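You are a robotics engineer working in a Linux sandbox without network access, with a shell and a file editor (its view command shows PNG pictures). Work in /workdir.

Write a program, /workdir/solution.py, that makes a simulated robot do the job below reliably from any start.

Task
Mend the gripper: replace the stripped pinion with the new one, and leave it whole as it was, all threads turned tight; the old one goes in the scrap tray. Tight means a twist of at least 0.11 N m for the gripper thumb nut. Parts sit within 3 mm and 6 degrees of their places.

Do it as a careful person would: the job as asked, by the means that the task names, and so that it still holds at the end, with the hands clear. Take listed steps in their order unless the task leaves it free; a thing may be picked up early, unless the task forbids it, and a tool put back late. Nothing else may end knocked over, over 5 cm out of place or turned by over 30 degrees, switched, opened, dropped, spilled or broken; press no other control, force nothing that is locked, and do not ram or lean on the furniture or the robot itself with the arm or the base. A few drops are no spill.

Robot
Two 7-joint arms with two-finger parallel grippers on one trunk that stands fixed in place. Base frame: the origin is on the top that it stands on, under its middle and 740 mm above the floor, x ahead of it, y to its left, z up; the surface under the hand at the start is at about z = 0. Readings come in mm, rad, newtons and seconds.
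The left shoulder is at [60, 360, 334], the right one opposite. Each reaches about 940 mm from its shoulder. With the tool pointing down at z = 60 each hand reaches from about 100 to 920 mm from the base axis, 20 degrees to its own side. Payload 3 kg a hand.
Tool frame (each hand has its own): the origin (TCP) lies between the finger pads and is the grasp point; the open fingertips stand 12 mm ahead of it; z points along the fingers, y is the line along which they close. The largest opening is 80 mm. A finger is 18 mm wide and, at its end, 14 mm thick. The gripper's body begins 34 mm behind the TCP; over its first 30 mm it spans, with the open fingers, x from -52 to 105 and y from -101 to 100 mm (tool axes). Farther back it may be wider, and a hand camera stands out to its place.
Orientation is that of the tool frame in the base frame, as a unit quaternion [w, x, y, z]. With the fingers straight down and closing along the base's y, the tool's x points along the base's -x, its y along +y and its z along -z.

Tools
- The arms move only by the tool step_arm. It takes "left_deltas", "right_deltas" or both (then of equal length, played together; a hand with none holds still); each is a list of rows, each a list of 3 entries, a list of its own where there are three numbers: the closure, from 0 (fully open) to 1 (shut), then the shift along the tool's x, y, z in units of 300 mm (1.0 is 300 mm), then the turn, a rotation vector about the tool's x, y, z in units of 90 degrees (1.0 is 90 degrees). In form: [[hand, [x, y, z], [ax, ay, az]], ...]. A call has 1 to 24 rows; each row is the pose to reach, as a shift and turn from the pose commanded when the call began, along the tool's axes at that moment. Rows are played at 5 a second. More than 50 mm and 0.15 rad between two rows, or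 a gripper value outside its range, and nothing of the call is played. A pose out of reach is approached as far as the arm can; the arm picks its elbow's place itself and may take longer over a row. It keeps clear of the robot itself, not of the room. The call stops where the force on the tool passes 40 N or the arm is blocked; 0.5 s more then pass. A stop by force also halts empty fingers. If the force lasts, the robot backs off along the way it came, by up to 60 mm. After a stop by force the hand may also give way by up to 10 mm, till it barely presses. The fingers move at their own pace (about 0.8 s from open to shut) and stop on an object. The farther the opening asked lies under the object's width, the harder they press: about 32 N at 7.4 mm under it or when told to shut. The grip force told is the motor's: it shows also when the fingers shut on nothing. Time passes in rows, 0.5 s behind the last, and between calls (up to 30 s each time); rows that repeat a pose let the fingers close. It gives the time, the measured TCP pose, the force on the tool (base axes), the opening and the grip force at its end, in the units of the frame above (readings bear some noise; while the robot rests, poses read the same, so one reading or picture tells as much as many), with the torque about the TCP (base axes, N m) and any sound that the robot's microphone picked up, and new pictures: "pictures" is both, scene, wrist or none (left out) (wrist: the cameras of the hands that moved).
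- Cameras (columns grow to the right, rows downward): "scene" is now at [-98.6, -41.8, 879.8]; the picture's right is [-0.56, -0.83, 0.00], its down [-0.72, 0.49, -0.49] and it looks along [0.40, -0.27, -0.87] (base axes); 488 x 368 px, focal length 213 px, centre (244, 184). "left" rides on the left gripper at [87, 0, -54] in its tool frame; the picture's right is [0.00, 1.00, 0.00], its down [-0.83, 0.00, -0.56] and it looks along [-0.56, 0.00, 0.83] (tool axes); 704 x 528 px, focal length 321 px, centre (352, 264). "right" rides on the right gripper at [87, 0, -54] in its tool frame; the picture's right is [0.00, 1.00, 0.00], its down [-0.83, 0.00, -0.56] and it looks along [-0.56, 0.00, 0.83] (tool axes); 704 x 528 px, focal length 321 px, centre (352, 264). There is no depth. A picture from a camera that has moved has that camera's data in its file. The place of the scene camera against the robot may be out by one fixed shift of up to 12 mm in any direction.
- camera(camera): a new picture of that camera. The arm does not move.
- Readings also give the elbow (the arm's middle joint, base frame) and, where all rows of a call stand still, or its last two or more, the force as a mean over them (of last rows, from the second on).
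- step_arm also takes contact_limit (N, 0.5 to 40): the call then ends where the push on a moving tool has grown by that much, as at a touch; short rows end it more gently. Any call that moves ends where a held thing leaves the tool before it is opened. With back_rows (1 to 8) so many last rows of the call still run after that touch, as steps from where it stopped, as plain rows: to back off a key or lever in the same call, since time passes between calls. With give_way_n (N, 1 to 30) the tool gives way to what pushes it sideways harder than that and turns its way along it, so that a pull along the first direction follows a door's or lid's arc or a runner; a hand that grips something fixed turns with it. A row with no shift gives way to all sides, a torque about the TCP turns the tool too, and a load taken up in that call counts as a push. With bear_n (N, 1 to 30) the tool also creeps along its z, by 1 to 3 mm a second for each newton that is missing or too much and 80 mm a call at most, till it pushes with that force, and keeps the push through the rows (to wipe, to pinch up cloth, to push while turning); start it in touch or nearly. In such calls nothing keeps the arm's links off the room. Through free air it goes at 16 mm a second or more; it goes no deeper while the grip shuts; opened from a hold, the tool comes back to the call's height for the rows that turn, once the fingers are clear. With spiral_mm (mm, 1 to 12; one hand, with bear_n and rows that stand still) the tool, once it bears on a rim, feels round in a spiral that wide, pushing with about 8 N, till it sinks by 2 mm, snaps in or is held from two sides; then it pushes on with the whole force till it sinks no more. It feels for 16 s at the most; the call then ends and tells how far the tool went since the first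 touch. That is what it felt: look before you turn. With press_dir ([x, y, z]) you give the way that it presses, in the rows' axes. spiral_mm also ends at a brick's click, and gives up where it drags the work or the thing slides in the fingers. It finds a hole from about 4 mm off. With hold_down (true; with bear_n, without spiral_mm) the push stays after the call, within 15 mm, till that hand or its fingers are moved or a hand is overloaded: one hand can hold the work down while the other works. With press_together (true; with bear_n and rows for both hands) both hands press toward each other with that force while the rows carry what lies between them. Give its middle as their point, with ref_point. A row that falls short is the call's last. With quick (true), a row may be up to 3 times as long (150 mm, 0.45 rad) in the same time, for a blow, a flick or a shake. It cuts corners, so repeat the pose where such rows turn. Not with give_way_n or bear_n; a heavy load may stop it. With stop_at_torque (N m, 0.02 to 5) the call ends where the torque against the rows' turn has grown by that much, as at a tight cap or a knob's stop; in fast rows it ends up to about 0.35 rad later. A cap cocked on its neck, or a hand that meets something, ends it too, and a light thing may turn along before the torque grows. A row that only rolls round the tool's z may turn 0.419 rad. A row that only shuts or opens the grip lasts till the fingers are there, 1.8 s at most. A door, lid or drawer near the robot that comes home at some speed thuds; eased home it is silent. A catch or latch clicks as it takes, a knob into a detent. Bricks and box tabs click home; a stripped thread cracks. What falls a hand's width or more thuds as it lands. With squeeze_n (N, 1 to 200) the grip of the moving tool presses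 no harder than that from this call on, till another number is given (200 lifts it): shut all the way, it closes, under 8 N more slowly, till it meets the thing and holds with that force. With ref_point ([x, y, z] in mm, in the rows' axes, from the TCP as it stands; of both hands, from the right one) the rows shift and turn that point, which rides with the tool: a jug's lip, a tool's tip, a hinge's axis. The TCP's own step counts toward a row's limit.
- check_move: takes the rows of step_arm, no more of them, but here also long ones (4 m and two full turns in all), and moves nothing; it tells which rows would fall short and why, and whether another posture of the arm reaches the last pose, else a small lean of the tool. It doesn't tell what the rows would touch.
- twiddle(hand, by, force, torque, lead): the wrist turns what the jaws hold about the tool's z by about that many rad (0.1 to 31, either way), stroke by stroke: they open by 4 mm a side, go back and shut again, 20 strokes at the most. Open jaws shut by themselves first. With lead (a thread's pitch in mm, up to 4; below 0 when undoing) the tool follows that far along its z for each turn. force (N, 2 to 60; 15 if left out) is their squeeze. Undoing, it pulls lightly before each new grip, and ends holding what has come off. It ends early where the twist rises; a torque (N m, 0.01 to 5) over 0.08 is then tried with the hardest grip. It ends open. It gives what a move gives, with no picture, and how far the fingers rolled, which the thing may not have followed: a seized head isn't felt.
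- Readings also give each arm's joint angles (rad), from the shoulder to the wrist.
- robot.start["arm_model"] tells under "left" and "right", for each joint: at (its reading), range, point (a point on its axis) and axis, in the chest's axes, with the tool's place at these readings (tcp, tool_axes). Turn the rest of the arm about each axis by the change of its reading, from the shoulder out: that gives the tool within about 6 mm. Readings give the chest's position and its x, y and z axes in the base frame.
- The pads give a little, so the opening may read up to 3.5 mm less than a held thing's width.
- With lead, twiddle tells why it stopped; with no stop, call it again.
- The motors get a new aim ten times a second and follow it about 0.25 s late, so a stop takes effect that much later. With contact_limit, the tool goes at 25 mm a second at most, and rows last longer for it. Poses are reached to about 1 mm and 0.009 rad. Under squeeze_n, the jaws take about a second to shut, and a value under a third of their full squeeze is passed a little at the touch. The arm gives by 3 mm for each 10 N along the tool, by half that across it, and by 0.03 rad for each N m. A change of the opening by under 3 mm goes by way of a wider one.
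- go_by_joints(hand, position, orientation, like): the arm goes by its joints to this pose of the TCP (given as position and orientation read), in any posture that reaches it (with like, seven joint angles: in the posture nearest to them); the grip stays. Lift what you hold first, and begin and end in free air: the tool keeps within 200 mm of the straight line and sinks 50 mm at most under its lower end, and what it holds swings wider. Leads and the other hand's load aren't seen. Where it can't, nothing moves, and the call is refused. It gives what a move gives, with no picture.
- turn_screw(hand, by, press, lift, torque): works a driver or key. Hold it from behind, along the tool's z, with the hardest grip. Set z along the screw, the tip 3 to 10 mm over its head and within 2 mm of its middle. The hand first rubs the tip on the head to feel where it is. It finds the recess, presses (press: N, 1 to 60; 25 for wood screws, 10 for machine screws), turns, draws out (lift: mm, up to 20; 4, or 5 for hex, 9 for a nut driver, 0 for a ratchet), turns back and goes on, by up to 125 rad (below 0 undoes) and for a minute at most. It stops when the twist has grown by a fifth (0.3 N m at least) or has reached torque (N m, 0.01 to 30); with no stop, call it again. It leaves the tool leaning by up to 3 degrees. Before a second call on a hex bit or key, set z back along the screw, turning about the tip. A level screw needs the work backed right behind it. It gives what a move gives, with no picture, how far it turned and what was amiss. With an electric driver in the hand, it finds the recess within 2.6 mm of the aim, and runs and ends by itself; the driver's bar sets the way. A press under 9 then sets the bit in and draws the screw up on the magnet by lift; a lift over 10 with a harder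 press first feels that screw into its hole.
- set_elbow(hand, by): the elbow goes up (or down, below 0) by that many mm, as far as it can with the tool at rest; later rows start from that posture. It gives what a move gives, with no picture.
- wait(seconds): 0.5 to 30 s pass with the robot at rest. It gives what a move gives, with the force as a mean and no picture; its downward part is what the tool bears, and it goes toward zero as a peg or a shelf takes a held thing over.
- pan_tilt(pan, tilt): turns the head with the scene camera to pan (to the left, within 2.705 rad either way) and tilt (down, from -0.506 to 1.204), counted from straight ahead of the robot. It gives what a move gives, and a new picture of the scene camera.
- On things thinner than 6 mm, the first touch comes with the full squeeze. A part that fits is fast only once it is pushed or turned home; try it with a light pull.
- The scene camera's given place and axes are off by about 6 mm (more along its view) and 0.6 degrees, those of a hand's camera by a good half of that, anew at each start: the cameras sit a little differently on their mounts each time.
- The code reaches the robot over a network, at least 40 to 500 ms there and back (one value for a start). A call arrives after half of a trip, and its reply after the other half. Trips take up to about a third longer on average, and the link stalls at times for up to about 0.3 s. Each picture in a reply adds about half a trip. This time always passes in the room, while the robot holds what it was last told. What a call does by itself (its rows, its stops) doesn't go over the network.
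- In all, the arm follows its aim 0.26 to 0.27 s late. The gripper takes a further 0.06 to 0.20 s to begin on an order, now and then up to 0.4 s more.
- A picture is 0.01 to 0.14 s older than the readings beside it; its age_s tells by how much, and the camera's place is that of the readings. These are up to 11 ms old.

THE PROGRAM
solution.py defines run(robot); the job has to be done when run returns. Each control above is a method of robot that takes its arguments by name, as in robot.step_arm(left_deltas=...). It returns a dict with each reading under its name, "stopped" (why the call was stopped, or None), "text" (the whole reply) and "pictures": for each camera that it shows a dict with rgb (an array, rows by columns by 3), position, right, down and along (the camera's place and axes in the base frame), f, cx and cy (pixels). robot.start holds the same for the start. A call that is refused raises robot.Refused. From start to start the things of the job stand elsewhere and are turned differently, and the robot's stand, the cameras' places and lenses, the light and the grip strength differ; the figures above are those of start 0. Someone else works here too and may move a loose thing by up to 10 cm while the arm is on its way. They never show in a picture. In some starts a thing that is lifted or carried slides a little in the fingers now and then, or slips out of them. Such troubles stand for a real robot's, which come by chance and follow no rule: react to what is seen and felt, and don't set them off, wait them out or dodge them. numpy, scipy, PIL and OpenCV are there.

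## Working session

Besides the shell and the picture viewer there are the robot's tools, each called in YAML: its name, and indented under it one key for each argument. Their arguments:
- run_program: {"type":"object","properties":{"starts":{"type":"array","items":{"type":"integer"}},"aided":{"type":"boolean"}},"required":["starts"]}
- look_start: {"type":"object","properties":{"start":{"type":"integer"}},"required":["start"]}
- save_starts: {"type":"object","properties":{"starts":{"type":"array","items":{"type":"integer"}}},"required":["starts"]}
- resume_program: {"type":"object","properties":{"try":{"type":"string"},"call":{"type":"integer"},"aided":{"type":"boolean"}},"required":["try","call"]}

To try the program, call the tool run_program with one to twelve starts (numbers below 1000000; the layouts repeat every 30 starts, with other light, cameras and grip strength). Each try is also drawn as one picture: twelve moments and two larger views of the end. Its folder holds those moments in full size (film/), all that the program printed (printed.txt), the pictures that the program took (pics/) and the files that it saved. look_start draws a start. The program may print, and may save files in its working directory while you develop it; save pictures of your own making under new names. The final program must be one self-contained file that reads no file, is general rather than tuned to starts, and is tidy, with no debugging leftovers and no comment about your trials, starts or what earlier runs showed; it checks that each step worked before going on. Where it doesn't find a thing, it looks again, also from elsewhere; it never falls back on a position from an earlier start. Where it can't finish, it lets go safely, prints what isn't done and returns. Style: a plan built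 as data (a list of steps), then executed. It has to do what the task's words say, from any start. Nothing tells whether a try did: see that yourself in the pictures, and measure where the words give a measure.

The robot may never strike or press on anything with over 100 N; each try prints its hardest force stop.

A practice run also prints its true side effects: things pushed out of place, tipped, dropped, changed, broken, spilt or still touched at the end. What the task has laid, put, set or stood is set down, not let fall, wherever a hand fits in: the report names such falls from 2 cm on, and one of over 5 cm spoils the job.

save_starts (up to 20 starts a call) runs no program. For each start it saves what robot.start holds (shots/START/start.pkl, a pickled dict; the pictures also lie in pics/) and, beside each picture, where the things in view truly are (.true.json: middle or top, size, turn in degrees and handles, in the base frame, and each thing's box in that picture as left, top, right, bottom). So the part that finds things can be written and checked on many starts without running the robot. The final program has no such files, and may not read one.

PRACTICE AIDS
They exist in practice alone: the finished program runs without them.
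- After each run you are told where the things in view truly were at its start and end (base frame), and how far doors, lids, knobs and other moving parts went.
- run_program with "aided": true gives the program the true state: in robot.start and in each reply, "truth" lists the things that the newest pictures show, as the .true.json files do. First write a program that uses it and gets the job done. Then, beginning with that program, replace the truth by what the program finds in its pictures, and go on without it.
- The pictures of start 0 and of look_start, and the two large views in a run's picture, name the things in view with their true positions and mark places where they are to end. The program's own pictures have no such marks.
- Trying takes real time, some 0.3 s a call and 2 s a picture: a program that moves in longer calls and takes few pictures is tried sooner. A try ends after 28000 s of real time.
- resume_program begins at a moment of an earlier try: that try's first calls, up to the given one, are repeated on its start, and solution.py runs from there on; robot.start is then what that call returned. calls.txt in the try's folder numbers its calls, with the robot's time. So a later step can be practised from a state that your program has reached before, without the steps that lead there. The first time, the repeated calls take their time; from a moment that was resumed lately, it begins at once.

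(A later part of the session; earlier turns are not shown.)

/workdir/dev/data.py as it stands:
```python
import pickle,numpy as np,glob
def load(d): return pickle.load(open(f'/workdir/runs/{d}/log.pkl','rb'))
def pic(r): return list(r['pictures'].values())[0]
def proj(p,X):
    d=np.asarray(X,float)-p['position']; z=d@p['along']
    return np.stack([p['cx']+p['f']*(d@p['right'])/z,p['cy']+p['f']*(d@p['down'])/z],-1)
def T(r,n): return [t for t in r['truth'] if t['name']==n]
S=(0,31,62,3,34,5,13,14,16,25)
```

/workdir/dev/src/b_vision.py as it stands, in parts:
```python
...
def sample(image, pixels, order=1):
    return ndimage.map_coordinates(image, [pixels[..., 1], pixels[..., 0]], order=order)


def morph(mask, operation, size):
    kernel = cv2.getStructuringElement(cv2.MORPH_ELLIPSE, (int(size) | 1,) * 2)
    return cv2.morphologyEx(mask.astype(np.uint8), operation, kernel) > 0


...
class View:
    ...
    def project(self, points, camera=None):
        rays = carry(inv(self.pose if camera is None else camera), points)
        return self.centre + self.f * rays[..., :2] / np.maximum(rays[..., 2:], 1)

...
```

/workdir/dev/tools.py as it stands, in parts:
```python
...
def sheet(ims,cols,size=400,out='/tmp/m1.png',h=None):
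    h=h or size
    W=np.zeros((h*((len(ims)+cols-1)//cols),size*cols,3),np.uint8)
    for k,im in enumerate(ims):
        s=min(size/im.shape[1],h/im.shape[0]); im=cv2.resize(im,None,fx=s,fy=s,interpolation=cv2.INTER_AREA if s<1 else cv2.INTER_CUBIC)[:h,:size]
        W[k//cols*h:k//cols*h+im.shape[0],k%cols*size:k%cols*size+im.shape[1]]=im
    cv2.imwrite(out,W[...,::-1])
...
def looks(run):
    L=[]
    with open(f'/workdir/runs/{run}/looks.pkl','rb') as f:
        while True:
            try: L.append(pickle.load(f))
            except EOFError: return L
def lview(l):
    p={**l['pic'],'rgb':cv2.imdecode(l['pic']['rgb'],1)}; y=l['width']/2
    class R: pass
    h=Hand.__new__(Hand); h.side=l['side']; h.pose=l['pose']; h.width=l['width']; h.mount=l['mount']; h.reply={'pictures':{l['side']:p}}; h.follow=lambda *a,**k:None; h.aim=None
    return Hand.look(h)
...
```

```bash
cd /workdir/dev; cat src/b_vision.py; cat dbg.py; cat drop.py; cat ed.py run.sh dr.sh o.sh
```

```text
# ---------------------------------------------------------------- Seeing

def sample(image, pixels, order=1):
    return ndimage.map_coordinates(image, [pixels[..., 1], pixels[..., 0]], order=order)


def morph(mask, operation, size):
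    kernel = cv2.getStructuringElement(cv2.MORPH_ELLIPSE, (int(size) | 1,) * 2)
    return cv2.morphologyEx(mask.astype(np.uint8), operation, kernel) > 0


def patches(mask, least):
    """The connected patches of a mask that have at least so many pixels."""
    count, labels, stats, _ = cv2.connectedComponentsWithStats(mask.astype(np.uint8))
    return [labels == k for k in range(1, count) if stats[k, cv2.CC_STAT_AREA] >= least]


class View:
    """One picture with its camera. Tints are taken against the bench's wood, which cancels the light."""
    FINE = 3

    def __init__(self, picture, mount, fingers):
        axes = Rotation.from_matrix(np.c_[picture['right'], picture['down'], picture['along']])
        self.given = frame(picture['position'], axes.as_rotvec())
        self.pose = self.given @ mount
        self.f, self.centre = picture['f'], np.array([picture['cx'], picture['cy']]) - 0.5
        self.rgb = picture['rgb'].astype(np.float32)
        self.size = self.rgb.shape[:2]
        self.clear = self.draw(fingers, fine=1) == 0
        log = np.log(cv2.GaussianBlur(self.rgb, (0, 0), 0.8) + 6)
        tints = np.stack([log[..., 0] - log[..., 1], log[..., 1] - log[..., 2], log[..., 1]])
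        woody = (abs(tints[0] - 0.23) < 0.12) & (abs(tints[1] - 0.38) < 0.2)
        if not woody.any():
            raise Fault('the bench is not in the picture')
        red, warm, self.light = tints - np.median(tints[:, woody], 1)[:, None, None]
        cool = -red - warm
        tests = {'yellow': [(warm - 0.25) / 0.12, (0.25 - red) / 0.1],
                 'orange': [(red - 0.24) / 0.1, (warm + 0.02) / 0.08],
                 'red': [(red - 0.42) / 0.15, (0.02 - warm) / 0.08],
                 'blue': [(cool - np.clip(cool, 0.3, 0.8)) / 0.2],
                 'grey': [(cool - 0.2) / 0.1, (0.8 - cool) / 0.15],
                 'black': [(cool - 0.2) / 0.1, (0.8 - cool) / 0.15, (-0.5 - self.light) / 0.2],
                 'white': [(cool - 0.15) / 0.1, (self.light + 0.45) / 0.2],
                 'wood': [(0.13 - abs(red)) / 0.05, (0.15 - abs(cool)) / 0.05 + 2 * (cool < 0)]}
        self.colours = {name: np.clip(np.min(test, 0), -1, 1) * self.clear for name, test in tests.items()}

    def project(self, points, camera=None):
        rays = carry(inv(self.pose if camera is None else camera), points)
        return self.centre + self.f * rays[..., :2] / np.maximum(rays[..., 2:], 1)

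    def ray(self, pixel):
        ray = self.pose[:3, :3] @ np.r_[(pixel - self.centre) / self.f, 1]
        return ray / norm(ray)

    def on_level(self, pixel, z):
        ray = self.ray(pixel)
        return self.pose[:3, 3] + ray * (z - self.pose[2, 3]) / min(ray[2], -1e-3)

    def draw(self, solids, bores=(), fine=FINE):
        """The mask of what the solids cover, at `fine` times the picture's size."""
        def hull(points):
            pixels = (self.project(points.reshape(-1, 3)) + 0.5) * fine - 0.5
            return cv2.convexHull(np.clip(pixels, -1e4, 1e4).astype(np.float32))

        mask = np.zeros(np.multiply(self.size, fine), np.uint8)
        for solid in solids:
            cv2.fillConvexPoly(mask, np.int32(np.round(hull(solid))), 1)
        for low, high in bores:
            area, through = cv2.intersectConvexConvex(hull(low), hull(high))
            if area > 0:
                cv2.fillConvexPoly(mask, np.int32(np.round(through)), 0)
        return mask

    def cover(self, shape, pose):
        return (self.draw([carry(pose, solid) for solid in shape.solids], fine=1) > 0) & self.clear

    def share(self, shape, pose):
        """How much of what the shape would cover here has its colour."""
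        cover = self.cover(shape, pose)
        return (cover & (self.colours[shape.colour] > 0)).sum() / max(cover.sum(), 1)

    def sightings(self, shape):
        """(likeness, rough pose) of the patches on the bench that could be the shape, the best first."""
        by_wood = morph(morph(self.colours['wood'] > 0, cv2.MORPH_OPEN, 5), cv2.MORPH_DILATE, 11)
        mask = np.zeros(self.size, bool)
        for patch in patches(self.colours[shape.colour] > 0, 25):
            if by_wood[morph(patch, cv2.MORPH_GRADIENT, 3)].mean() > 0.15:
                mask |= patch
        found = []
        for group in patches(morph(mask, cv2.MORPH_DILATE, 0.7 * shape.radius * self.f / self.pose[2, 3]), 60):
            hull = cv2.convexHull(cv2.findNonZero(np.uint8(group & mask)))
            patch = cv2.fillConvexPoly(np.zeros(self.size, np.uint8), hull, 1) > 0
            x, y, _ = self.on_level(np.array(ndimage.center_of_mass(patch))[::-1], shape.height / 2)
            poses = [flat(x, y, 0, yaw) for yaw in shape.yaws]
            likeness = [(cover & patch).sum() / (cover | patch).sum() for cover in (self.cover(shape, p) for p in poses)]
            if max(likeness) > 0.35:
                found.append((max(likeness), poses[np.argmax(likeness)]))
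        return sorted(found, key=lambda sighting: -sighting[0])

    def outline(self, shape, pose, reach):
        """Seek the picture's edges within `reach` pixels of the shape's outline.

        Gives the shape's points that have an edge, their normals in the picture, where the edges
        lie along these, and how many points were tried.
        """
        on_rims = shape.rims is not None and reach <= 3
        points, tangents = shape.rims if on_rims else shape.edges
        at = self.project(carry(pose, points))
        along = self.project(carry(pose, points + 0.1 * tangents)) - at
        normal = along[:, ::-1] * (1, -1) / (norm(along, axis=1)[:, None] + 1e-9)
        keep = sample(self.clear, at, 0)
        if not on_rims:
            mask = self.draw([carry(pose, s) for s in shape.solids], [carry(pose, b) for b in shape.bores])
            inner, outer = (sample(mask, (at + s * normal + 0.5) * self.FINE - 0.5, 0).astype(int) for s in (-0.4, 0.4))
            keep &= inner != outer
            normal *= (inner - outer)[:, None]
        points, at, normal = points[keep], at[keep], normal[keep]

        steps = np.arange(-reach - 2, reach + 2.01, 0.25)
        across = at[:, None] + steps[:, None] * normal[:, None]
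        colour = sample(self.colours[shape.colour], across)
        slope = sum(ndimage.gaussian_filter1d(sample(self.rgb[..., c], across), 2.5, order=1) ** 2 for c in range(3))
        shifts, middle = steps[8:-8], slope[:, 8:-8]
        if on_rims:
            peak = (middle >= slope[:, 7:-9]) & (middle > slope[:, 9:-7]) & (middle > 1)
            score = peak * middle ** 0.5 * np.exp(-(shifts / reach) ** 2) * (colour.max(1, keepdims=True) > 0)
        else:
            total = np.cumsum(colour, 1)
            inside, outside = (total[:, 8:-8] - total[:, :-16]) / 8, (total[:, 8:-8] - total[:, 16:]) / 8
            score = (np.minimum(inside, outside) > 0.1) * (inside + outside + 0.5 - 0.5 * abs(shifts) / reach)
        rough = shifts[score.argmax(1)]
        weight = slope ** 2 * np.exp(-((steps - rough[:, None]) / (0.8 if on_rims else 1.5)) ** 4) + 1e-30
        place = (at * normal).sum(1) + weight @ steps / weight.sum(1)
        found = score.max(1) > 0
        return points[found], normal[found], place[found], len(points)


@dataclass
class Match:
    pose: np.ndarray
    quality: float
    good: bool
    mount: np.ndarray


ON_LEVEL = (10, 10, 0, 0, 0, 0.2)
ANY_WAY = (10, 10, 10, 0.3, 0.3, 0.3)
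NEAR, WIDE = (12, 6, 3, 2, 2), (40, 25, 12, 6, 4, 3, 2, 2)


def fit(views, shape, pose, freedom, reaches=NEAR, axes=None, calibrate=False):
    """Move the shape till its outline lies on the edges in the views.

    `freedom` is the likely shift and turn along `axes` (the base's, if none are given).
    With `calibrate`, the camera's seat on the hand is fitted along with it.
    """
    axes = frame(pose[:3, 3]) if axes is None else axes
    spread = np.r_[freedom, np.array([4, 4, 4, 0.006, 0.006, 0.006]) * calibrate]
    free = np.flatnonzero(spread)

    def unpack(x):
        move = np.zeros(12)
        move[free] = x * spread[free]
        return axes @ frame(move[:3], move[3:6]) @ inv(axes) @ pose, frame(move[6:9], move[9:])

    def cameras(mount):
        return [view.given @ mount if calibrate else view.pose for view in views]

    def misfit(x):
        moved, mount = unpack(x)
        return np.concatenate([(view.project(carry(moved, points), camera) * normal).sum(1) - place
                               for view, camera, (points, normal, place, _) in zip(views, cameras(mount), edges)])

    def cost(x, scale):
        error = misfit(x)
        return np.r_[error / (1 + (error / scale) ** 2) ** 0.25 / 1.5, x]

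    x = np.zeros(len(free))
    for reach in reaches:
        edges = [view.outline(shape, unpack(x)[0], reach) for view in views]
        x = least_squares(cost, x, max_nfev=12, args=(0.25 * reach,)).x
        for view, camera in zip(views, cameras(unpack(x)[1])):
            view.pose = camera
    quality = (abs(misfit(x)) < 1.2).sum() / max(sum(edge[3] for edge in edges), 20)
    return Match(unpack(x)[0], quality, quality >= shape.fair, unpack(x)[1])


def best(matches):
    return max(matches, key=lambda match: match.quality)


def stances(shape):
    """Poses about its middle that cover the ways in which a shape may lie."""
    leans = (0.25, 0.5, 0.85, PI / 2) + (() if shape is BRIDGE else (2.2, 2.7))
    tips = [(0, 0), *product(leans, np.arange(8) * PI / 4)] + ([] if shape is BRIDGE else [(PI, 0)])
    return [flat(0, 0, 0, toward) @ frame(turn=(0, lean, 0)) @ flat(0, 0, -shape.height / 2, spin - toward)
            for lean, toward in tips for spin in shape.yaws]


def guesses(views, shape, centre, taken):
    """Poses round the centre, and off the taken points, at which the views show the shape's colour; the likeliest first."""
    step = 2.5
    cells = np.moveaxis(np.mgrid[-150:150:step, -150:150:step, -10:110:step], 0, -1) + (*centre[:2], 0)
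    votes = np.mean([sample(view.colours[shape.colour], view.project(cells)) for view in views], 0)
    dense = ndimage.gaussian_filter(votes, 2)[::2, ::2, ::2]
    middles = cells[::2, ::2, ::2]
    keep = (dense > -0.2) & (norm(middles[..., :2] - centre[:2], axis=-1) < 115) & (abs(middles[..., 2] - 45) < 43)
    for point in taken:
        keep &= norm((middles - point) * (1, 1, 0.5), axis=-1) > 17
    middles = middles[keep][np.argsort(-dense[keep])[:1500]]

    outline = shape.points[::len(shape.points) // 60] - shape.middle
    core, halo = (shape.middle + outline * (1 + by / abs(outline).max(0)) for by in (-1.5, 6))
    options = []
    for stance in stances(shape) if len(middles) else ():
        def vote(points):
            spots = np.round((middles[:, None] + carry(stance, points) - cells[0, 0, 0]) / step).astype(int)
            return votes.ravel()[np.ravel_multi_index(np.moveaxis(spots, -1, 0), votes.shape, mode='clip')].mean(1)

        sunk = np.maximum(-3 - middles[:, 2] - carry(stance, shape.points)[:, 2].min(), 0)
        score = vote(core) - 0.5 * vote(halo) - 0.1 * sunk - 0.05 * min(tilt(stance), 1)
        options += [(score[k], frame(middles[k]) @ stance) for k in np.argsort(-score)[:4]]
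    given = []
    for _, pose in sorted(options, key=lambda option: -option[0]):
        if not any(alike(pose, other, 12, 0.45) for other in given):
            given.append(pose)
            yield pose


def recognise(views, shape, centre, taken):
    """The best match for a part that lies any way up near the centre; None if there is no good one."""
    matches = []
    for guess in islice(guesses(views, shape, centre, taken), 20):
        match = fit(views, shape, guess, ANY_WAY, axes=frame(carry(guess, shape.middle)))
        match.quality -= 0.1 * max(-2 - carry(match.pose, shape.points)[:, 2].min(), 0) + 0.04 * min(tilt(match.pose), 1)
        if match.quality >= shape.fair and all(norm(carry(match.pose, shape.middle) - point) > 12 for point in taken):
            matches.append(match)
    return best(matches) if matches else None


class Bench:
    """A map from the overview: where the bench is bare, and how high things stand on it."""
    CELL = 5
    LEAFLET_SLOPE, LEAFLET_TOP, CLUTTER_TOP = 1.9, 280, 75

    def __init__(self, views, housing):
        self.cells = np.moveaxis(np.mgrid[100:750:self.CELL, -750:750:self.CELL, :1], 0, -1)[:, :, 0].astype(float)
        seen, taken, white, dull = np.zeros((4, *self.cells.shape[:2]), bool)
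        for view in views:
            pixels = view.project(self.cells)
            edges = ndimage.gaussian_gradient_magnitude(cv2.medianBlur(view.light, 5), 1.5)
            plain = (view.colours['wood'] > 0) & (edges < 0.045)
            seen |= sample(view.clear, pixels, 0)
            taken |= sample(morph(view.clear & ~plain, cv2.MORPH_DILATE, 3), pixels, 0)
            beside = view.draw([carry(housing, prism(circle(75), 0, 110))], fine=1) == 0
            white |= sample(view.colours['white'] * beside, pixels) > 0
            dull |= sample(view.colours['grey'], pixels) > 0
        self.room = ndimage.distance_transform_edt(np.pad(seen & ~taken, 1))[1:-1, 1:-1] * self.CELL

        ahead = self.cells[..., 0] > 220
        clutter = morph(dull, cv2.MORPH_OPEN, 5) & ahead & (norm(self.cells - housing[:3, 3], axis=2) > 230)
        sheets = morph(ndimage.binary_fill_holes(morph(white & ahead, cv2.MORPH_CLOSE, 3)), cv2.MORPH_OPEN, 9)
        behind = np.cumsum(sum(patches(sheets, 600), np.zeros_like(seen)), 0) > 0
        behind = ndimage.grey_closing(behind, size=(1, 31))
        ramp = np.minimum(np.cumsum(behind, 0) * self.CELL * self.LEAFLET_SLOPE, self.LEAFLET_TOP)
        self.heights = np.maximum(ndimage.maximum_filter1d(ramp, 7, axis=1), clutter * ~behind * self.CLUTTER_TOP)
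        self.tops = np.dstack([self.cells[..., :2], self.heights])[self.heights > 0]

    @staticmethod
    def holds(pose):
        return 60 < pose[0, 3] < 750 and abs(pose[1, 3]) < 720



# ======== development tracing
import pickle, traceback, functools
np.set_printoptions(precision=1, suppress=True, linewidth=220)
_out = None; _depth = 0; _now = dict(t=0, truth=[], q=0, n=0, calls=0); _looks = []; _job = None
def P(*a):
    global _out
    _out = _out or open('out.txt', 'w')
    print('%6.1f c%-4d' % (_now['t'], _now['calls']), ' ' * _depth, *a, file=_out, flush=True)
_NAMES = {'gripper housing': 'gripper housing', 'scrap tray': 'scrap tray', 'first thumb nut': 'gripper thumb nut', 'second thumb nut': 'gripper thumb nut',
          'bearing bridge': 'bearing bridge', 'stripped pinion': 'stripped pinion', 'new pinion': 'pinion'}
def _ps(p): return '(%.1f %.1f %.1f y%.1f t%.0f)' % (*p[:3, 3], np.degrees(heading(p)), np.degrees(tilt(p)))
def _err(thing, pose=None):
    pose = thing.pose if pose is None else pose
    c = carry(pose, (0, 0, 33 if thing.shape is HOUSING else thing.shape.height / 2))
    ts = [t for t in _now['truth'] if t['name'] == _NAMES[thing.name]]
    if not ts: return 'notruth'
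    t = min(ts, key=lambda t: norm(c - t['centre']))
    dy = np.degrees(wrap(heading(pose) - np.radians(t['yaw'] + (90 if thing.shape is BRIDGE else 0)), thing.shape.period)) if thing.shape.period else 0
    return 'err%s y%.0f T%d' % (c - t['centre'], dy, t['tilt'])
def _s(a):
    if isinstance(a, Thing): return a.name
    if isinstance(a, Hand): return a.side
    if isinstance(a, np.ndarray): return _ps(a) if a.shape == (4, 4) else str(a)
    if isinstance(a, (float, np.floating)): return '%.2f' % a
    if isinstance(a, (int, str, bool, np.bool_, type(None))): return str(a)
    if isinstance(a, tuple): return ','.join(map(_s, a))
    return '.'
def _trace(cls, name, before=True, after=None):
    f = getattr(cls, name)
    @functools.wraps(f)
    def g(self, *a, **k):
        global _depth
        head = name + ' ' + ' '.join(map(_s, a))
        if before: P(head)
        _depth += 1
        try: r = f(self, *a, **k)
        finally: _depth -= 1
        if after: P(('' if before else head) + ' ->', _s(r), after(self, *a))
        return r
    setattr(cls, name, g)
_fit = fit
def fit(*a, **k):
    m = _fit(*a, **k); _now['q'] = m.quality; return m
_best = best
def best(ms):
    m = _best(ms); _now['q'] = m.quality; return m
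_look = Hand.look
def _look2(self):
    v = _look(self); _now['truth'] = self.reply.get('truth', []); _now['n'] += 1
    p = self.reply['pictures'][self.side]
    _looks.append(dict(n=_now['n'], t=_now['t'], side=self.side, pose=self.pose, width=self.width, mount=self.mount, truth=_now['truth'], load=self.load and self.load.name, hold=self.hold,
                       housing=_job.housing.pose, parts={q.name: q.pose for q in _job.parts}, pic={**p, 'rgb': cv2.imencode('.jpg', p['rgb'], [cv2.IMWRITE_JPEG_QUALITY, 98, cv2.IMWRITE_JPEG_SAMPLING_FACTOR, cv2.IMWRITE_JPEG_SAMPLING_FACTOR_444])[1]}))
    with open('looks.pkl', 'ab') as f: pickle.dump(_looks[-1], f)
    return v
Hand.look = _look2
_q = lambda: 'q%.2f #%d' % (_now['q'], _now['n'])
def _jaws(s):
    return 'jaws' + str([round(float((inv(s.housing.pose) @ np.r_[t['centre'], 1])[0]), 1) for t in _now['truth'] if 'jaw' in t['name']])
for _n in ('remove', 'scrap', 'install', 'run_down', 'tighten', 'inspect', 'retreat', 'recover', 'find', 'fetch', 'put_down', 'put_in', 'take_out', 'pick_up', 'unscrew', 'note_state', 'restore', 'shift_jaw'):
    if hasattr(Job, _n): _trace(Job, _n)
_trace(Job, 'survey', after=lambda s: ' '.join(t.name[-6:] + _ps(t.pose) for t in (s.housing, s.tray, s.new)) + ' worker ' + s.worker.side)
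_trace(Job, 'calibrate', after=lambda s: '%s %s %s %s %s' % (s.hand.side, _q(), s.hand.mount[:3, 3], np.degrees(rotvec(s.hand.mount)), _err(s.housing)))
_trace(Job, 'track', False, lambda s, t, v: '%s %s %s %s' % (_q(), _ps(t.pose), _err(t), _jaws(s) if t is s.housing else ''))
def _rel(s, thing):
    ts = [t for t in _now['truth'] if t['name'] == _NAMES[thing.name]]
    if not ts: return ''
    t = min(ts, key=lambda t: norm(thing.pose[:2, 3] - t['centre'][:2]))
    return 'rel%s' % carry(inv(s.housing.pose), t['centre']).round()
_trace(Job, 'examine', False, lambda s, t, p: '%s %s %s %s %s' % (_q(), _ps(t.pose), _err(t), _rel(s, t), 'FITTED' * bool(t.fitted)))
_trace(Job, 'check_hold', False, lambda s, v: '%s hold%s %s' % (_q(), s.hand.hold[:3, 3], _err(s.hand.load, s.hand.pose @ s.hand.hold)))
_trace(Job, 'check_seat', False, lambda s, p, v: '%s %s' % (_q(), _err(p, s.housing.pose @ p.seat)))
_trace(Job, 'lift', False, lambda s, p, pose: 'w%.1f hold%s inhand%.0f lean%.0f' % (s.hand.width, s.hand.hold[:3, 3], 180 - np.degrees(tilt(s.hand.hold)), 180 - np.degrees(tilt(s.hand.aim))))
_trace(Job, 'let_go', False, lambda s: '')
_trace(Job, 'jaw_places', False, lambda s: '')
_trace(Job, 'in_tray', False, lambda s, p: '')
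_trace(View, 'share', False, lambda s, *a: '')
_trace(Strokes, 'is_free', False, lambda s: 'depth %.0f' % s.depth)
_trace(Strokes, 'give_in', False, lambda s, t: 'span %.1f..%.1f depth %.0f' % (s.low, s.high, s.depth))
_lf = Hand.lift_force
def _lf2(self):
    f = _lf(self); P('Fz', f, 'z', self.pose[2, 3]); return f
Hand.lift_force = _lf2
_sinit = Strokes.__init__
def _sinit2(self, hand, nut, top, low, high):
    _sinit(self, hand, nut, top, low, high); P('span %.1f..%.1f' % (low, high), 'top %.1f' % top, 'z', hand.pose[2, 3])
Strokes.__init__ = _sinit2
class _Robot:
    def __init__(self, robot): self.robot = robot; self.start = robot.start; self.Refused = robot.Refused
    def check_move(self, **k):
        _now['calls'] += 1
        r = self.robot.check_move(**k)
        if 'every row is in reach' not in r['text']: P('   x', r['text'][26:150].replace('\n', ' '))
        return r
    def set_elbow(self, **k):
        _now['calls'] += 1; j = _job.hand.joints[:3]; r = self.robot.set_elbow(**k); P('   elbow', j, r[k['hand'] + '_joint angles'][:3], r['stopped'] or ''); return r
    def go_by_joints(self, **k):
        _now['calls'] += 1; j = _job.hand.joints; r = self.robot.go_by_joints(**k); P('   joints', j, r[k['hand'] + '_joint angles'], r['stopped'] or ''); return r
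    def step_arm(self, **k):
        _now['calls'] += 1
        r = self.robot.step_arm(**k); _now['t'] = r['time_s']; side = 'left' if 'left_deltas' in k else 'right'
        o = {a: b for a, b in k.items() if 'deltas' not in a and a != 'pictures'}
        snd = [l for l in r['text'].split('\n') if 'sound' in l.lower() or 'heard' in l.lower()]
        if r['stopped'] or snd or 'bear_n' in o or o.get('stop_at_torque', 0) > .15 or 'out of reach' in r['text']:
            w, x, y, z = r[side + '_orientation']
            P('   !', o, (r['stopped'] or '')[11:62], r[side + '_position'], 'yaw %.2f' % heading(frame(turn=Rotation.from_quat([x, y, z, w]).as_rotvec())), 'F', r[side + '_wrist_force'], 'w', r[side + '_grip_width'], *snd)
        return r
def _state(job):
    keep = lambda o, ks: {k: getattr(o, k) for k in ks}
    return dict(hands=[{**keep(h, ('mount', 'calibrated', 'hold', 'held', 'aim', 'opening')), 'load': h.load and h.load.name} for h in job.hands],
                hand=job.hand and job.hand.side, worker=job.worker and job.worker.side, housing=job.housing.pose, tray=job.tray.pose,
                parts=[keep(p, ('pose', 'seat', 'fitted', 'known', 'tool', 'socket')) for p in job.parts],
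                job=keep(job, ('home', 'jaw_homes', 'bad_spots')))
def _restore(job, run, call):
    with open(f'/workdir/runs/{run}/states.pkl', 'rb') as f:
        bench = pickle.load(f)
        while True:
            c, title, st = pickle.load(f)
            if c == call: break
    job.bench = Bench.__new__(Bench); job.bench.__dict__.update(bench)
    for h, d in zip(job.hands, st['hands']):
        h.__dict__.update(d); h.load = next((p for p in job.parts if p.name == d['load']), None)
    job.hand, job.worker = (next((h for h in job.hands if h.side == st[k]), None) for k in ('hand', 'worker'))
    job.housing.pose, job.tray.pose = st['housing'], st['tray']
    for p, d in zip(job.parts, st['parts']): p.__dict__.update(d)
    job.__dict__.update(st['job']); _now['calls'] = call
    return title
def attempt(robot, title, action, *arguments):
    if _job.bench is not None and title != 'free the hand':
        with open('states.pkl', 'ab') as f:
            if f.tell() == 0: pickle.dump(_job.bench.__dict__, f)
            pickle.dump((_now['calls'], title, _state(_job)), f)
        P('STEP', title, _job.hand and _job.hand.joints[:3])
    try:
        action(*arguments)
    except (Fault, robot.Refused) as fault:
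        print(f'Could not {title}: {str(fault)[:100]}'); P('FAULT', title, fault); return False
    except Exception:
        P(traceback.format_exc()); raise
    return True
_jinit = Job.__init__
def _jinit2(self, robot):
    global _job
    _jinit(self, robot); _job = self
Job.__init__ = _jinit2
_RESUME = None
_make_plan = make_plan
def make_plan(job):
    plan = _make_plan(job)
    if _RESUME:
        titles = [t for t, *_ in plan]; first = titles.index(_restore(job, *_RESUME[:2]))
        plan = plan[first:first + _RESUME[2]]
    return plan
_run = run
def run(robot):
    _run(_Robot(robot)); P('END', 'drift', _ps(inv(_job.home) @ _job.housing.pose) if _job.home is not None else '')

# ======== practice of recovery: the fingers are opened over the housing
_WHICH = None
def _regain(job, part):
    job.locate(part); job.use(job.worker)
    if part.fitted: (job.unscrew if part in job.nuts else job.take_out)(part)
    else: job.fetch(part)
def _fumble(job, part, rng):
    hand = job.hand
    if not hand.load: return
    def upright(turn):
        seat = job.housing.pose @ part.seat @ turn
        tool = pointing((0, 0, 0), heading(seat @ inv(hand.hold)))
        return frame(seat[:3, 3] - carry(tool, hand.hold[:3, 3])) @ tool
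    goal, view = job.approach_housing(lambda: job.between_jaws(part, map(upright, job.turns(part))), like=part.socket)
    kind = rng.choice(['over', 'low', 'aside', 'aside'])
    if kind == 'over': pose = frame((*rng.normal(0, 1.5, 2), 0)) @ job.hover(goal)
    elif kind == 'low': pose = frame((*rng.normal(0, 1.0, 2), part.lead_in + 5 + rng.uniform(0, 15))) @ goal
    else: pose = frame((*rng.normal(0, 18, 2), 0)) @ job.hover(goal) @ flat(0, 0, 0, rng.normal(0, .3))
    hand.go(pose)
    P('FUMBLE', part.name, kind, carry(inv(job.housing.pose), (hand.pose @ hand.hold)[:3, 3]))
    hand.load = None; hand.follow([hand.aim] * 2, part.width + 10)
    part.pose, part.known = flat(*hand.pose[:2, 3], 0), False
    job.recover()
_plan0 = _make_plan
def _make_plan(job):
    plan = _plan0(job); rng = np.random.default_rng(int(abs(job.hands[0].pose[:3, 3].sum() + job.hands[1].pose[0, 3]) * 10) + _SEED)
    which = _WHICH or rng.choice(['nut', 'bridge', 'pinion'])
    def loop(part, n): return [s for k in range(n) for s in ((f'regain {part.name} {k}', _regain, job, part), (f'fumble {part.name} {k}', _fumble, job, part, rng))]
    if which == 'nut': return plan[:2] + loop(job.nuts[0], 4) + plan[2:3]
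    if which == 'bridge': return plan[:4] + loop(job.bridge, 4) + plan[4:5]
    return plan[:5] + loop(job.old, 1) + plan[5:7] + loop(job.new, 3) + plan[7:8]
_SEED = 0
A, B, C, D = ['/workdir/dev/src/' + n for n in ('a_geometry.py', 'b_vision.py', 'c_hand.py', 'd_job.py')]
def sub(path, old, new):
    s = open(path).read()
    assert s.count(old) == 1, (path, old[:60], s.count(old))
    open(path, 'w').write(s.replace(old, new))
def cut(path, start, end, new):
    s = open(path).read()
    assert s.count(start) == 1, (path, start[:60], s.count(start))
    a = s.index(start); b = s.index(end, a)
    open(path, 'w').write(s[:a] + new + s[b:])
#!/bin/bash
cd /workdir/dev; PYTHONPATH=$PYTHONPATH:/workdir/dev python3 "$@"
#!/bin/bash
# dr.sh NNN [start]: the recovery lines of a batch
for d in /workdir/runs/$1_start${2:-*}; do echo "== ${d##*/}"; awk '/FUMBLE/{on=1} on' $d/out.txt | grep -E "FUMBLE|examine|lift |FAULT|END|Traceback|Error|left the tool|passed its" | sed -E 's/  +/ /g; s/^ ?[0-9.]+ //; s/(first|second) thumb //g; s/bearing //g; s/examine ([a-z ]+) \[[^]]*\]/ex/; s/lift [a-z ]+ \([^)]*\) -> None/lift/' | cut -c1-${W:-130}; done
#!/bin/bash
# o.sh START [from] [to]: trace of the newest run of a start, without reach checks
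grep -v "   x " $(ls -d /workdir/runs/*_start$1 | tail -1)/out.txt | sed 's/   */ /g' | cut -c1-${W:-170} | sed -n "${2:-1},${3:-200}p"
```

```bash
cd /workdir; cat layouts.py | head -40; python3 layouts.py 2>/dev/null | head -40; ls runs | tail -15; ls runs/030_start1; cat dev/tools.py
```

```text
import json,pickle
for s in range(30):
    t=json.load(open(f'shots/{s}/pics/000_scene.true.json'))['things']
    d=pickle.load(open(f'shots/{s}/start.pkl','rb'))
    o=[]
    for x in t:
        if x['name'] in('gripper housing','pinion','scrap tray','pinion board','gripper leaflet'):
            o.append("%s(%d,%d,%d|%d)"%(x['name'].split()[-1][:4],*x['centre'],x['yaw']))
    print(s,' '.join(o),'L',[int(v) for v in d['left_position']],'R',[int(v) for v in d['right_position']], len(t))
0 hous(319,-293,33|-58) pini(313,-39,12|91) leaf(579,-127,133|-93) tray(344,-510,12|-80) boar(384,56,7|-117) L [581, -103, 312] R [377, -510, 288] 12
1 hous(302,-53,33|-117) pini(140,-175,12|50) leaf(493,-269,133|-90) tray(262,-230,12|-164) boar(290,132,7|-110) L [565, 46, 296] R [467, -336, 275] 11
2 hous(309,-117,33|-106) pini(324,54,12|74) leaf(553,-140,133|-92) boar(344,151,7|-100) L [558, 44, 275] R [364, -408, 336] 11
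3 hous(317,46,33|-77) pini(313,392,12|135) leaf(591,64,133|-83) tray(389,-225,12|-95) boar(370,282,7|-94) L [534, 204, 312] R [585, -251, 266] 9
4 hous(209,-229,33|-95) pini(258,-16,12|122) leaf(527,-102,133|-88) tray(286,-404,12|-62) boar(321,88,7|-82) L [635, -64, 253] R [412, -458, 338] 9
5 hous(281,36,33|-87) pini(451,9,12|89) leaf(599,38,133|-92) boar(407,287,7|-103) L [511, 266, 348] R [603, -222, 348] 8
6 hous(248,20,33|-105) pini(374,96,12|-120) leaf(605,-72,133|-82) boar(363,233,7|-75) tray(331,-148,12|80) L [552, 190, 275] R [486, -217, 340] 9
7 hous(337,62,33|-112) pini(147,83,12|-45) leaf(555,12,133|-89) boar(301,231,7|-115) L [562, 280, 333] R [644, -231, 298] 8
8 hous(333,-118,33|-81) pini(278,67,20|168) leaf(540,-232,133|-91) tray(255,-387,12|-68) boar(313,97,7|-100) L [569, 3, 308] R [476, -468, 335] 10
9 hous(285,74,33|-132) pini(471,136,12|-60) leaf(616,54,133|-87) boar(400,300,7|-97) tray(326,-187,12|-99) L [622, 299, 299] R [626, -235, 296] 9
10 hous(329,56,33|-73) pini(197,106,12|-105) leaf(547,37,133|-86) boar(296,337,7|-79) L [529, 284, 316] R [622, -164, 338] 8
11 hous(322,-161,33|-144) tray(323,-404,12|-61) leaf(550,-230,133|-90) boar(306,85,7|-74) L [540, -34, 359] R [485, -500, 280] 8
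12 hous(305,-65,33|-104) pini(105,-154,12|-27) leaf(503,-140,133|-92) tray(265,-397,12|-103) boar(302,141,7|-108) L [557, 45, 279] R [412, -395, 342] 11
13 hous(123,126,33|-146) pini(414,248,12|130) leaf(591,205,133|-95) tray(362,102,12|-78) boar(362,426,7|-59) L [445, 495, 357] R [521, 34, 323] 9
14 hous(405,-162,33|-96) pini(405,135,20|-91) leaf(576,-206,133|-90) tray(387,-382,12|-114) boar(371,130,7|-96) L [520, -12, 275] R [439, -435, 315] 12
15 hous(309,-292,33|-127) pini(417,-92,12|-154) leaf(573,-166,133|-93) tray(400,-499,12|-110) boar(353,36,7|-89) L [566, -114, 338] R [450, -498, 320] 10
16 hous(350,34,33|-74) pini(404,271,17|130) boar(348,290,7|-90) leaf(612,-17,133|-88) tray(292,-209,12|-83) L [498, 247, 259] R [475, -194, 351] 11
17 hous(211,-191,33|-95) leaf(521,-269,133|-86) tray(294,-393,12|-112) L [565, -11, 351] R [418, -520, 361] 7
18 hous(319,-122,33|-80) pini(301,60,12|66) leaf(607,-173,133|-88) tray(384,-459,12|-52) boar(404,69,7|-117) L [606, -24, 327] R [471, -471, 338] 9
19 hous(228,35,33|-92) pini(380,92,12|136) leaf(556,144,133|-95) tray(251,-155,12|-102) boar(293,325,7|-118) L [607, 318, 292] R [524, -206, 293] 11
20 hous(291,-113,33|-102) pini(287,6,12|34) leaf(580,-28,133|-94) tray(323,-388,12|-103) boar(363,126,7|-121) L [553, -87, 324] R [454, -469, 361] 11
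21 hous(301,62,33|-88) pini(321,357,20|167) leaf(600,80,133|-90) tray(331,-122,12|-91) boar(369,382,7|-101) L [577, 383, 336] R [552, -189, 257] 11
22 hous(368,-104,33|-66) pini(334,92,17|146) leaf(600,-69,133|-95) tray(346,-342,12|-65) boar(341,148,7|-80) L [514, -15, 334] R [418, -371, 296] 12
23 hous(308,-100,33|-56) pini(231,115,12|73) leaf(545,-212,133|-84) tray(286,-276,12|-1) boar(311,134,7|-97) L [604, 67, 334] R [508, -434, 336] 9
24 hous(285,3,33|-56) pini(414,9,12|-74) leaf(597,56,133|-96) tray(403,-235,12|-89) boar(365,311,7|-82) L [569, 200, 341] R [595, -315, 340] 9
25 hous(141,-125,33|-98) pini(311,81,12|-117) leaf(598,-182,133|-90) tray(341,-283,12|-82) boar(356,235,7|-123) L [482, -48, 265] R [436, -537, 349] 11
26 hous(170,-170,33|-60) pini(342,-193,12|100) tray(375,-451,12|-71) leaf(604,-185,133|-99) boar(353,35,7|-96) L [525, -9, 340] R [453, -496, 302] 11
27 hous(360,-152,33|-124) pini(330,140,20|-109) leaf(595,-76,133|-88) tray(344,-410,12|-76) boar(345,110,7|-87) L [557, -45, 349] R [307, -414, 345] 12
28 hous(316,-118,33|-89) pini(323,143,17|-67) leaf(579,-216,133|-75) tray(320,-403,12|-82) boar(370,107,7|-113) L [612, 3, 298] R [414, -507, 361] 9
29 hous(177,-110,33|-87) pini(168,152,12|56) leaf(501,-96,133|-93) tray(310,-110,12|65) boar(276,178,7|-112) L [546, -8, 291] R [389, -539, 323] 11
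029_start75
029_start77
029_start79
029_start82
029_start86
029_start87
030_start0
030_start1
030_start10
030_start2
030_start5
030_start6
030_start7
030_start8
030_start9
calls.txt
film
film.png
looks.pkl
out.txt
pics
printed.txt
solution.py
states.pkl
import pickle,glob,json,time,numpy as np
np.set_printoptions(precision=2,suppress=True,linewidth=200)
for f in sorted(glob.glob('/workdir/dev/src/*.py')): exec(compile(open(f).read(),f,'exec'))
from data import load,pic,T,S
CAM=frame((87,0,-54)); CAM[:3,:3]=np.c_[[0,1,0],[-.8273,0,-.5618],[-.5618,0,.8273]]
def view_of(p,width=80,mount=np.eye(4)):
    c=np.eye(4); c[:3,:3]=np.c_[p['right'],p['down'],p['along']]; c[:3,3]=p['position']; tool=c@inv(CAM); w=width/2-2
    f=[carry(tool,s*np.array([1,k,1])) for k in (1,-1) for s in (prism(oblong(12.5,11,y=w+9.5),-9,15.5),prism(oblong(14,17,y=w+22),-40,-6,oblong(13,11,y=w+11)))]
    return View(p,mount,f)
def sheet(ims,cols,size=400,out='/tmp/m1.png',h=None):
    h=h or size
    W=np.zeros((h*((len(ims)+cols-1)//cols),size*cols,3),np.uint8)
    for k,im in enumerate(ims):
        s=min(size/im.shape[1],h/im.shape[0]); im=cv2.resize(im,None,fx=s,fy=s,interpolation=cv2.INTER_AREA if s<1 else cv2.INTER_CUBIC)[:h,:size]
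        W[k//cols*h:k//cols*h+im.shape[0],k%cols*size:k%cols*size+im.shape[1]]=im
    cv2.imwrite(out,W[...,::-1])
def dots(v,shape,pose,pad=25,k=4,reach=3):
    p,n,d,_=v.outline(shape,pose,reach); at=v.project(carry(pose,p)); e=at+n*(d-(at*n).sum(1))[:,None]
    al=v.project(carry(pose,shape.points)); lo=np.maximum(al.min(0)-pad,0).astype(int); hi=(al.max(0)+pad).astype(int)
    im=cv2.resize(np.uint8(255*(v.rgb[lo[1]:hi[1],lo[0]:hi[0]]/255.)**.6),None,fx=k,fy=k,interpolation=cv2.INTER_CUBIC)
    for a,b in zip(at,e):
        cv2.circle(im,tuple(np.int32((a-lo+.5)*k)),2,(0,255,255),-1); cv2.circle(im,tuple(np.int32((b-lo+.5)*k)),2,(255,0,255),-1)
    return im
def looks(run):
    L=[]
    with open(f'/workdir/runs/{run}/looks.pkl','rb') as f:
        while True:
            try: L.append(pickle.load(f))
            except EOFError: return L
def lview(l):
    p={**l['pic'],'rgb':cv2.imdecode(l['pic']['rgb'],1)}; y=l['width']/2
    class R: pass
    h=Hand.__new__(Hand); h.side=l['side']; h.pose=l['pose']; h.width=l['width']; h.mount=l['mount']; h.reply={'pictures':{l['side']:p}}; h.follow=lambda *a,**k:None; h.aim=None
    return Hand.look(h)
def jawx(l):
    tr=l['truth']; h=[t for t in tr if t['name']=='gripper housing']; j=[t for t in tr if 'jaw' in t['name']]
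    pin=[t for t in tr if 'pinion' in t['name'] and 'board' not in t['name'] and 44<t['centre'][2]<52]
    if len(j)<2: return None
    d=np.array(j[0]['centre'][:2])-j[1]['centre'][:2]; a=np.radians(j[0]['yaw'])
    return round(float(d@[np.cos(a),np.sin(a)])/2,1), j[0]['yaw'], [int(wrap(p['yaw']-j[0]['yaw'],30)) for p in pin]
```

```bash
cd /workdir; python3 - <<'E'
import json,glob,collections
names=collections.defaultdict(list)
for f in glob.glob('shots/*/pics/*.true.json'):
    d=json.load(open(f))
    L=d if isinstance(d,list) else d.get('things',d)
    for t in L:
        names[t['name']].append((int(f.split('/')[1]),t.get('centre') or t.get('top'),t.get('size')))
for n,v in names.items():
    import numpy as np
    c=np.array([x[1] for x in v if x[1] is not None]); print(n,len({x[0] for x in v}),c.min(0),c.max(0),v[0][2])
E
```

```text
gripper housing 30 [ 123. -293.   33.] [405. 126.  33.] [140.0, 100.0, 67.0]
gripper jaw 30 [ 107. -309.   65.] [414. 127.  65.] [77.0, 34.0, 58.0]
pinion 28 [ 105. -193.   12.] [471. 392.  20.] [35.0, 35.0, 24.0]
bearing bridge 30 [ 123. -293.   51.] [405. 126.  51.] [28.0, 102.0, 8.0]
grip scrap tray 29 [ 146. -510.    4.] [403. 102.   4.] [114.0, 84.0]
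gripper leaflet 30 [ 493. -269.  133.] [616. 205. 133.] [420.0, 193.0, 265.0]
scrap tray 26 [ 251. -510.   12.] [403. 102.  12.] [120.0, 90.0, 24.0]
pinion board 29 [276.  35.   7.] [407. 426.   7.] [90.0, 90.0, 14.0]
gripper thumb nut 16 [ 101. -316.   63.] [445.  63.  63.] [24.0, 24.0, 16.0]
stripped pinion 5 [ 309. -293.   48.] [ 405. -104.   48.] [35.0, 35.0, 24.0]
```

```bash
cd /workdir/dev; cat > t40.py <<'E'
from tools import *
ims=[]
for r in ['030_start1','030_start6','030_start9','029_start75','029_start77','029_start87']:
    L=looks(r)
    for l in L[:4]:
        ims.append(cv2.imdecode(l['pic']['rgb'],1))
sheet(ims,4,440,h=330)
E
./run.sh t40.py
```

```text
(no output)
```

View /tmp/m1.png

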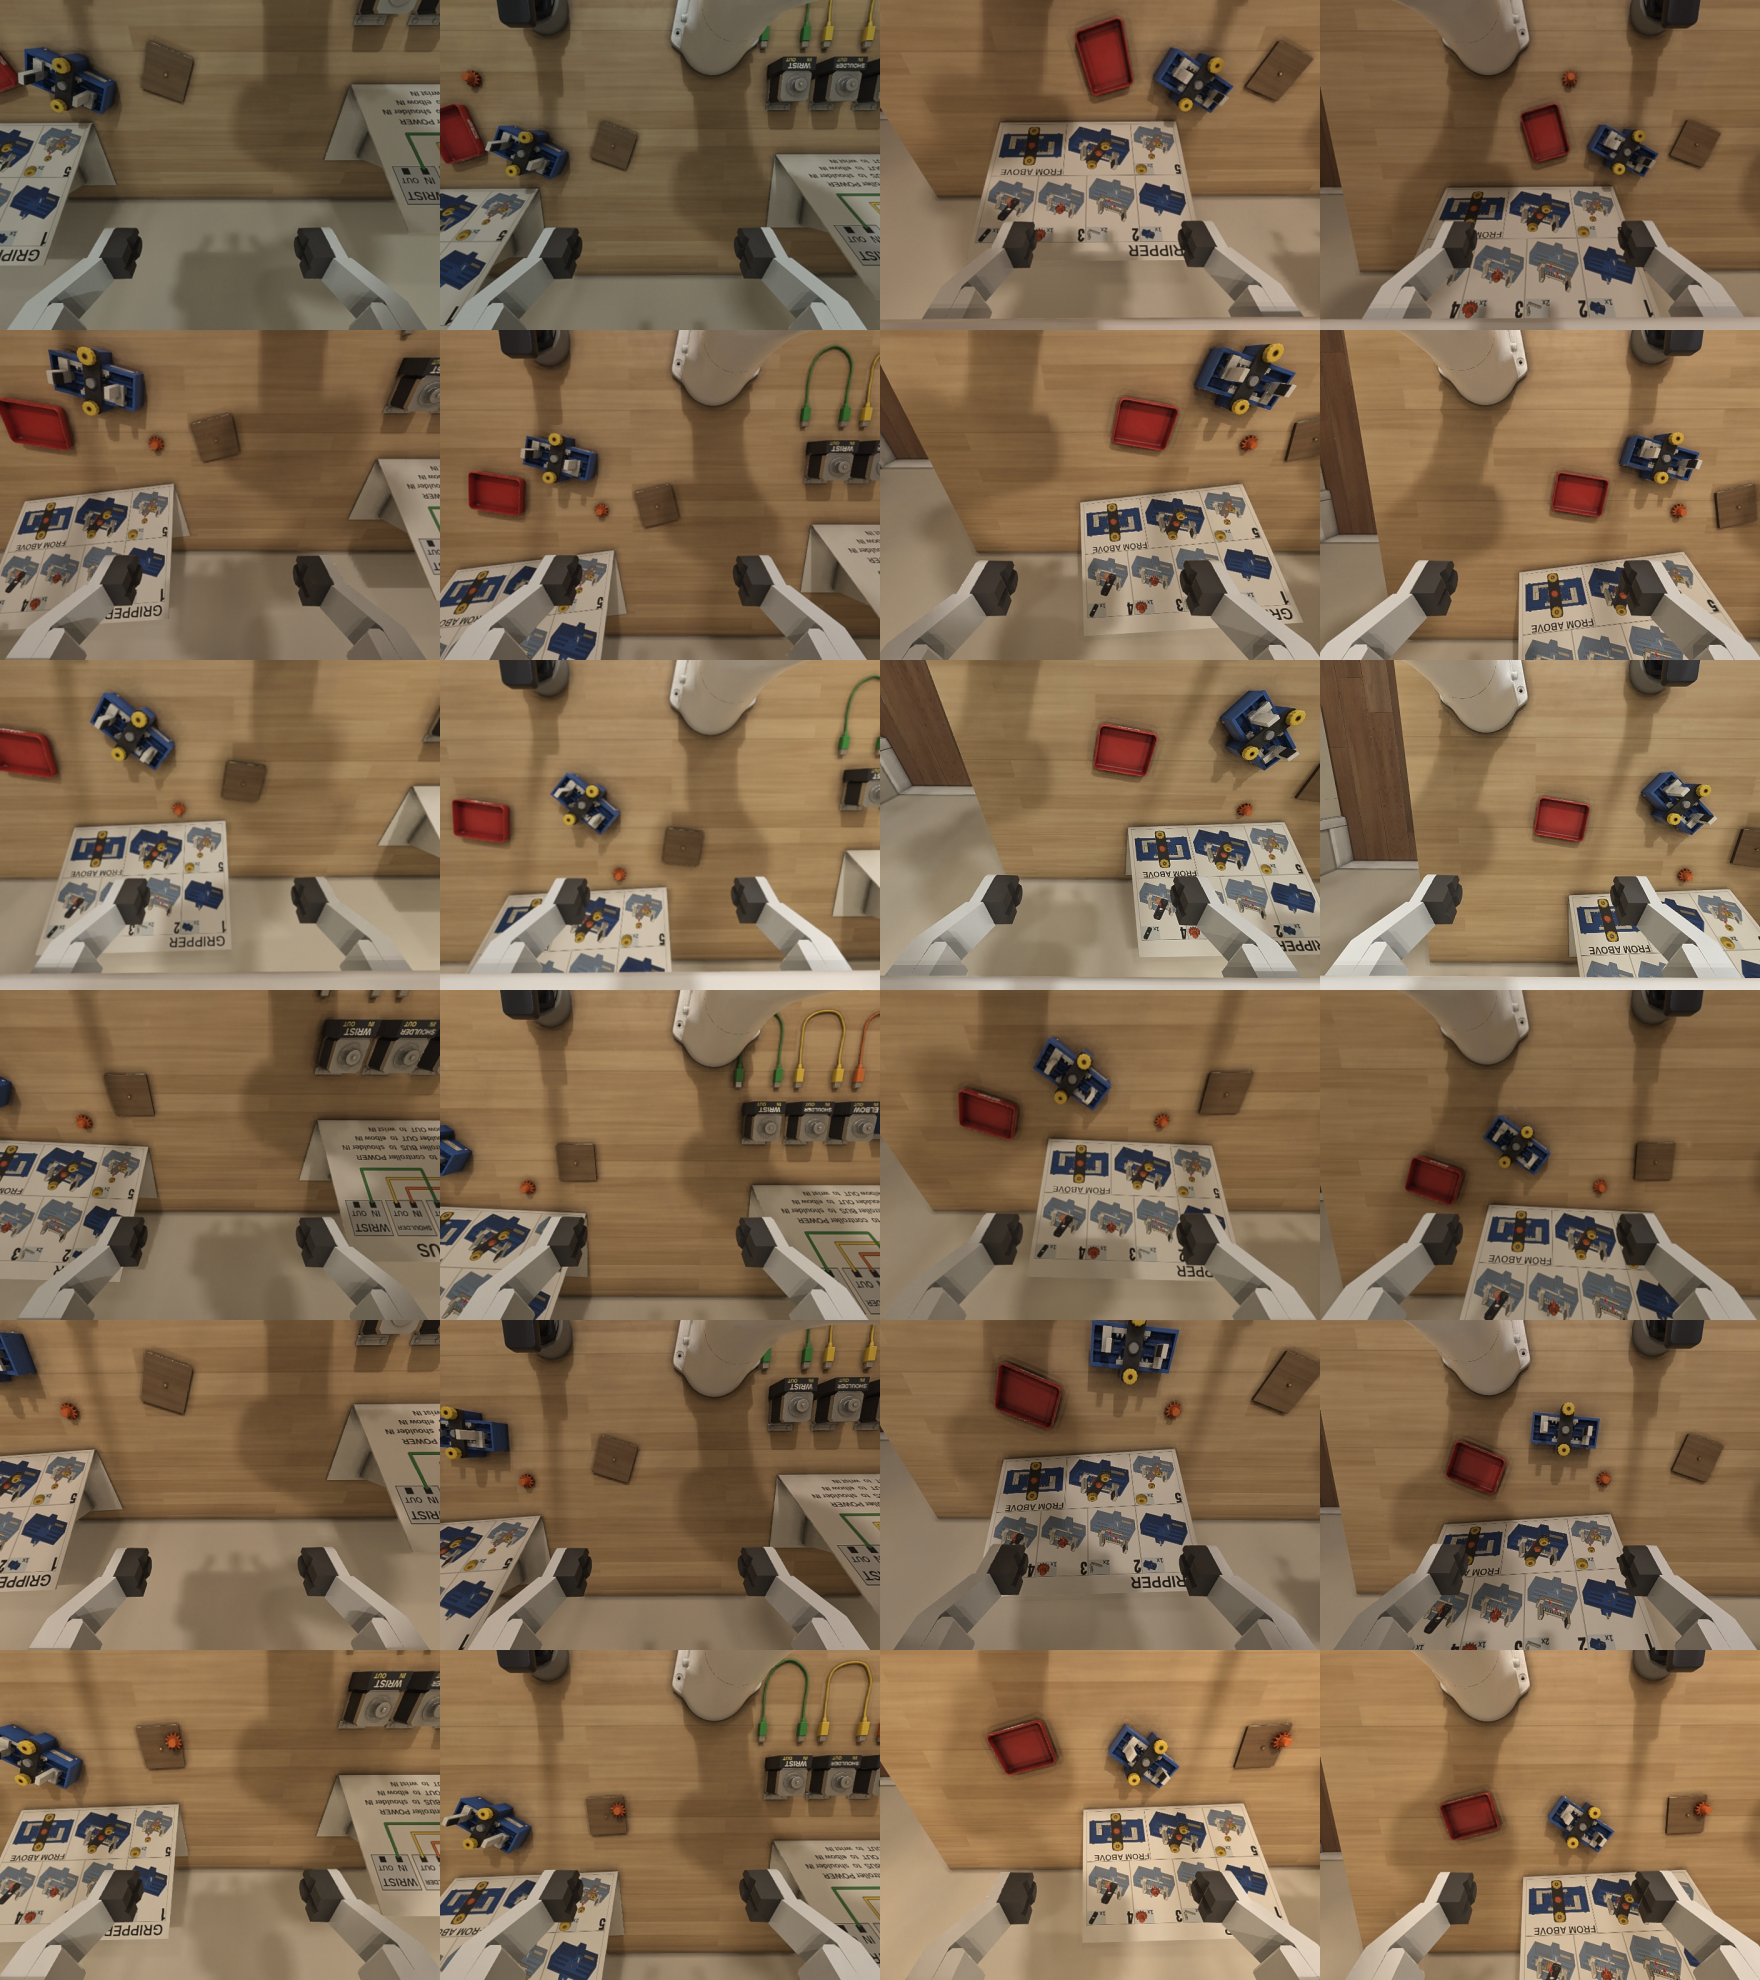

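```bash
cd /workdir/dev; cat > t41.py <<'E'
from tools import *
import os
seen=set()
for d in sorted(glob.glob('/workdir/runs/0[23]*_start*'))[::-1]:
    r=os.path.basename(d); s=int(r.split('start')[1])
    if s%30 in seen or not os.path.exists(d+'/looks.pkl'): continue
    L=[]
    with open(d+'/looks.pkl','rb') as f:
        try:
            for k in range(4): L.append(pickle.load(f))
        except EOFError: continue
    if L[0]['t']>20: continue
    seen.add(s%30)
    cells=np.moveaxis(np.mgrid[100:900:5,-750:750:5,:1],0,-1)[:,:,0].astype(float)
    wood=np.zeros(cells.shape[:2],bool)
    for l in L:
        v=lview(l); wood|=sample(morph(v.colours['wood']>0,cv2.MORPH_OPEN,5),v.project(cells),0)
    n=wood.sum(1); x=cells[:,0,0]
    print(s%30,r,x[n>20].max(),x[n>5].max())
E
./run.sh t41.py
```

```text
9 030_start9 740.0 850.0
8 030_start8 705.0 705.0
7 030_start7 695.0 720.0
6 030_start6 760.0 765.0
5 030_start5 755.0 825.0
2 030_start2 700.0 745.0
10 030_start10 700.0 760.0
1 030_start1 650.0 650.0
0 030_start0 750.0 755.0
27 029_start87 745.0 820.0
26 029_start86 750.0 755.0
22 029_start82 760.0 805.0
19 029_start79 695.0 730.0
17 029_start77 655.0 660.0
15 029_start75 750.0 750.0
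13 029_start73 750.0 750.0
3 029_start63 750.0 840.0
4 022_start64 695.0 700.0
28 022_start58 745.0 745.0
14 022_start44 750.0 750.0
11 022_start41 700.0 700.0
```

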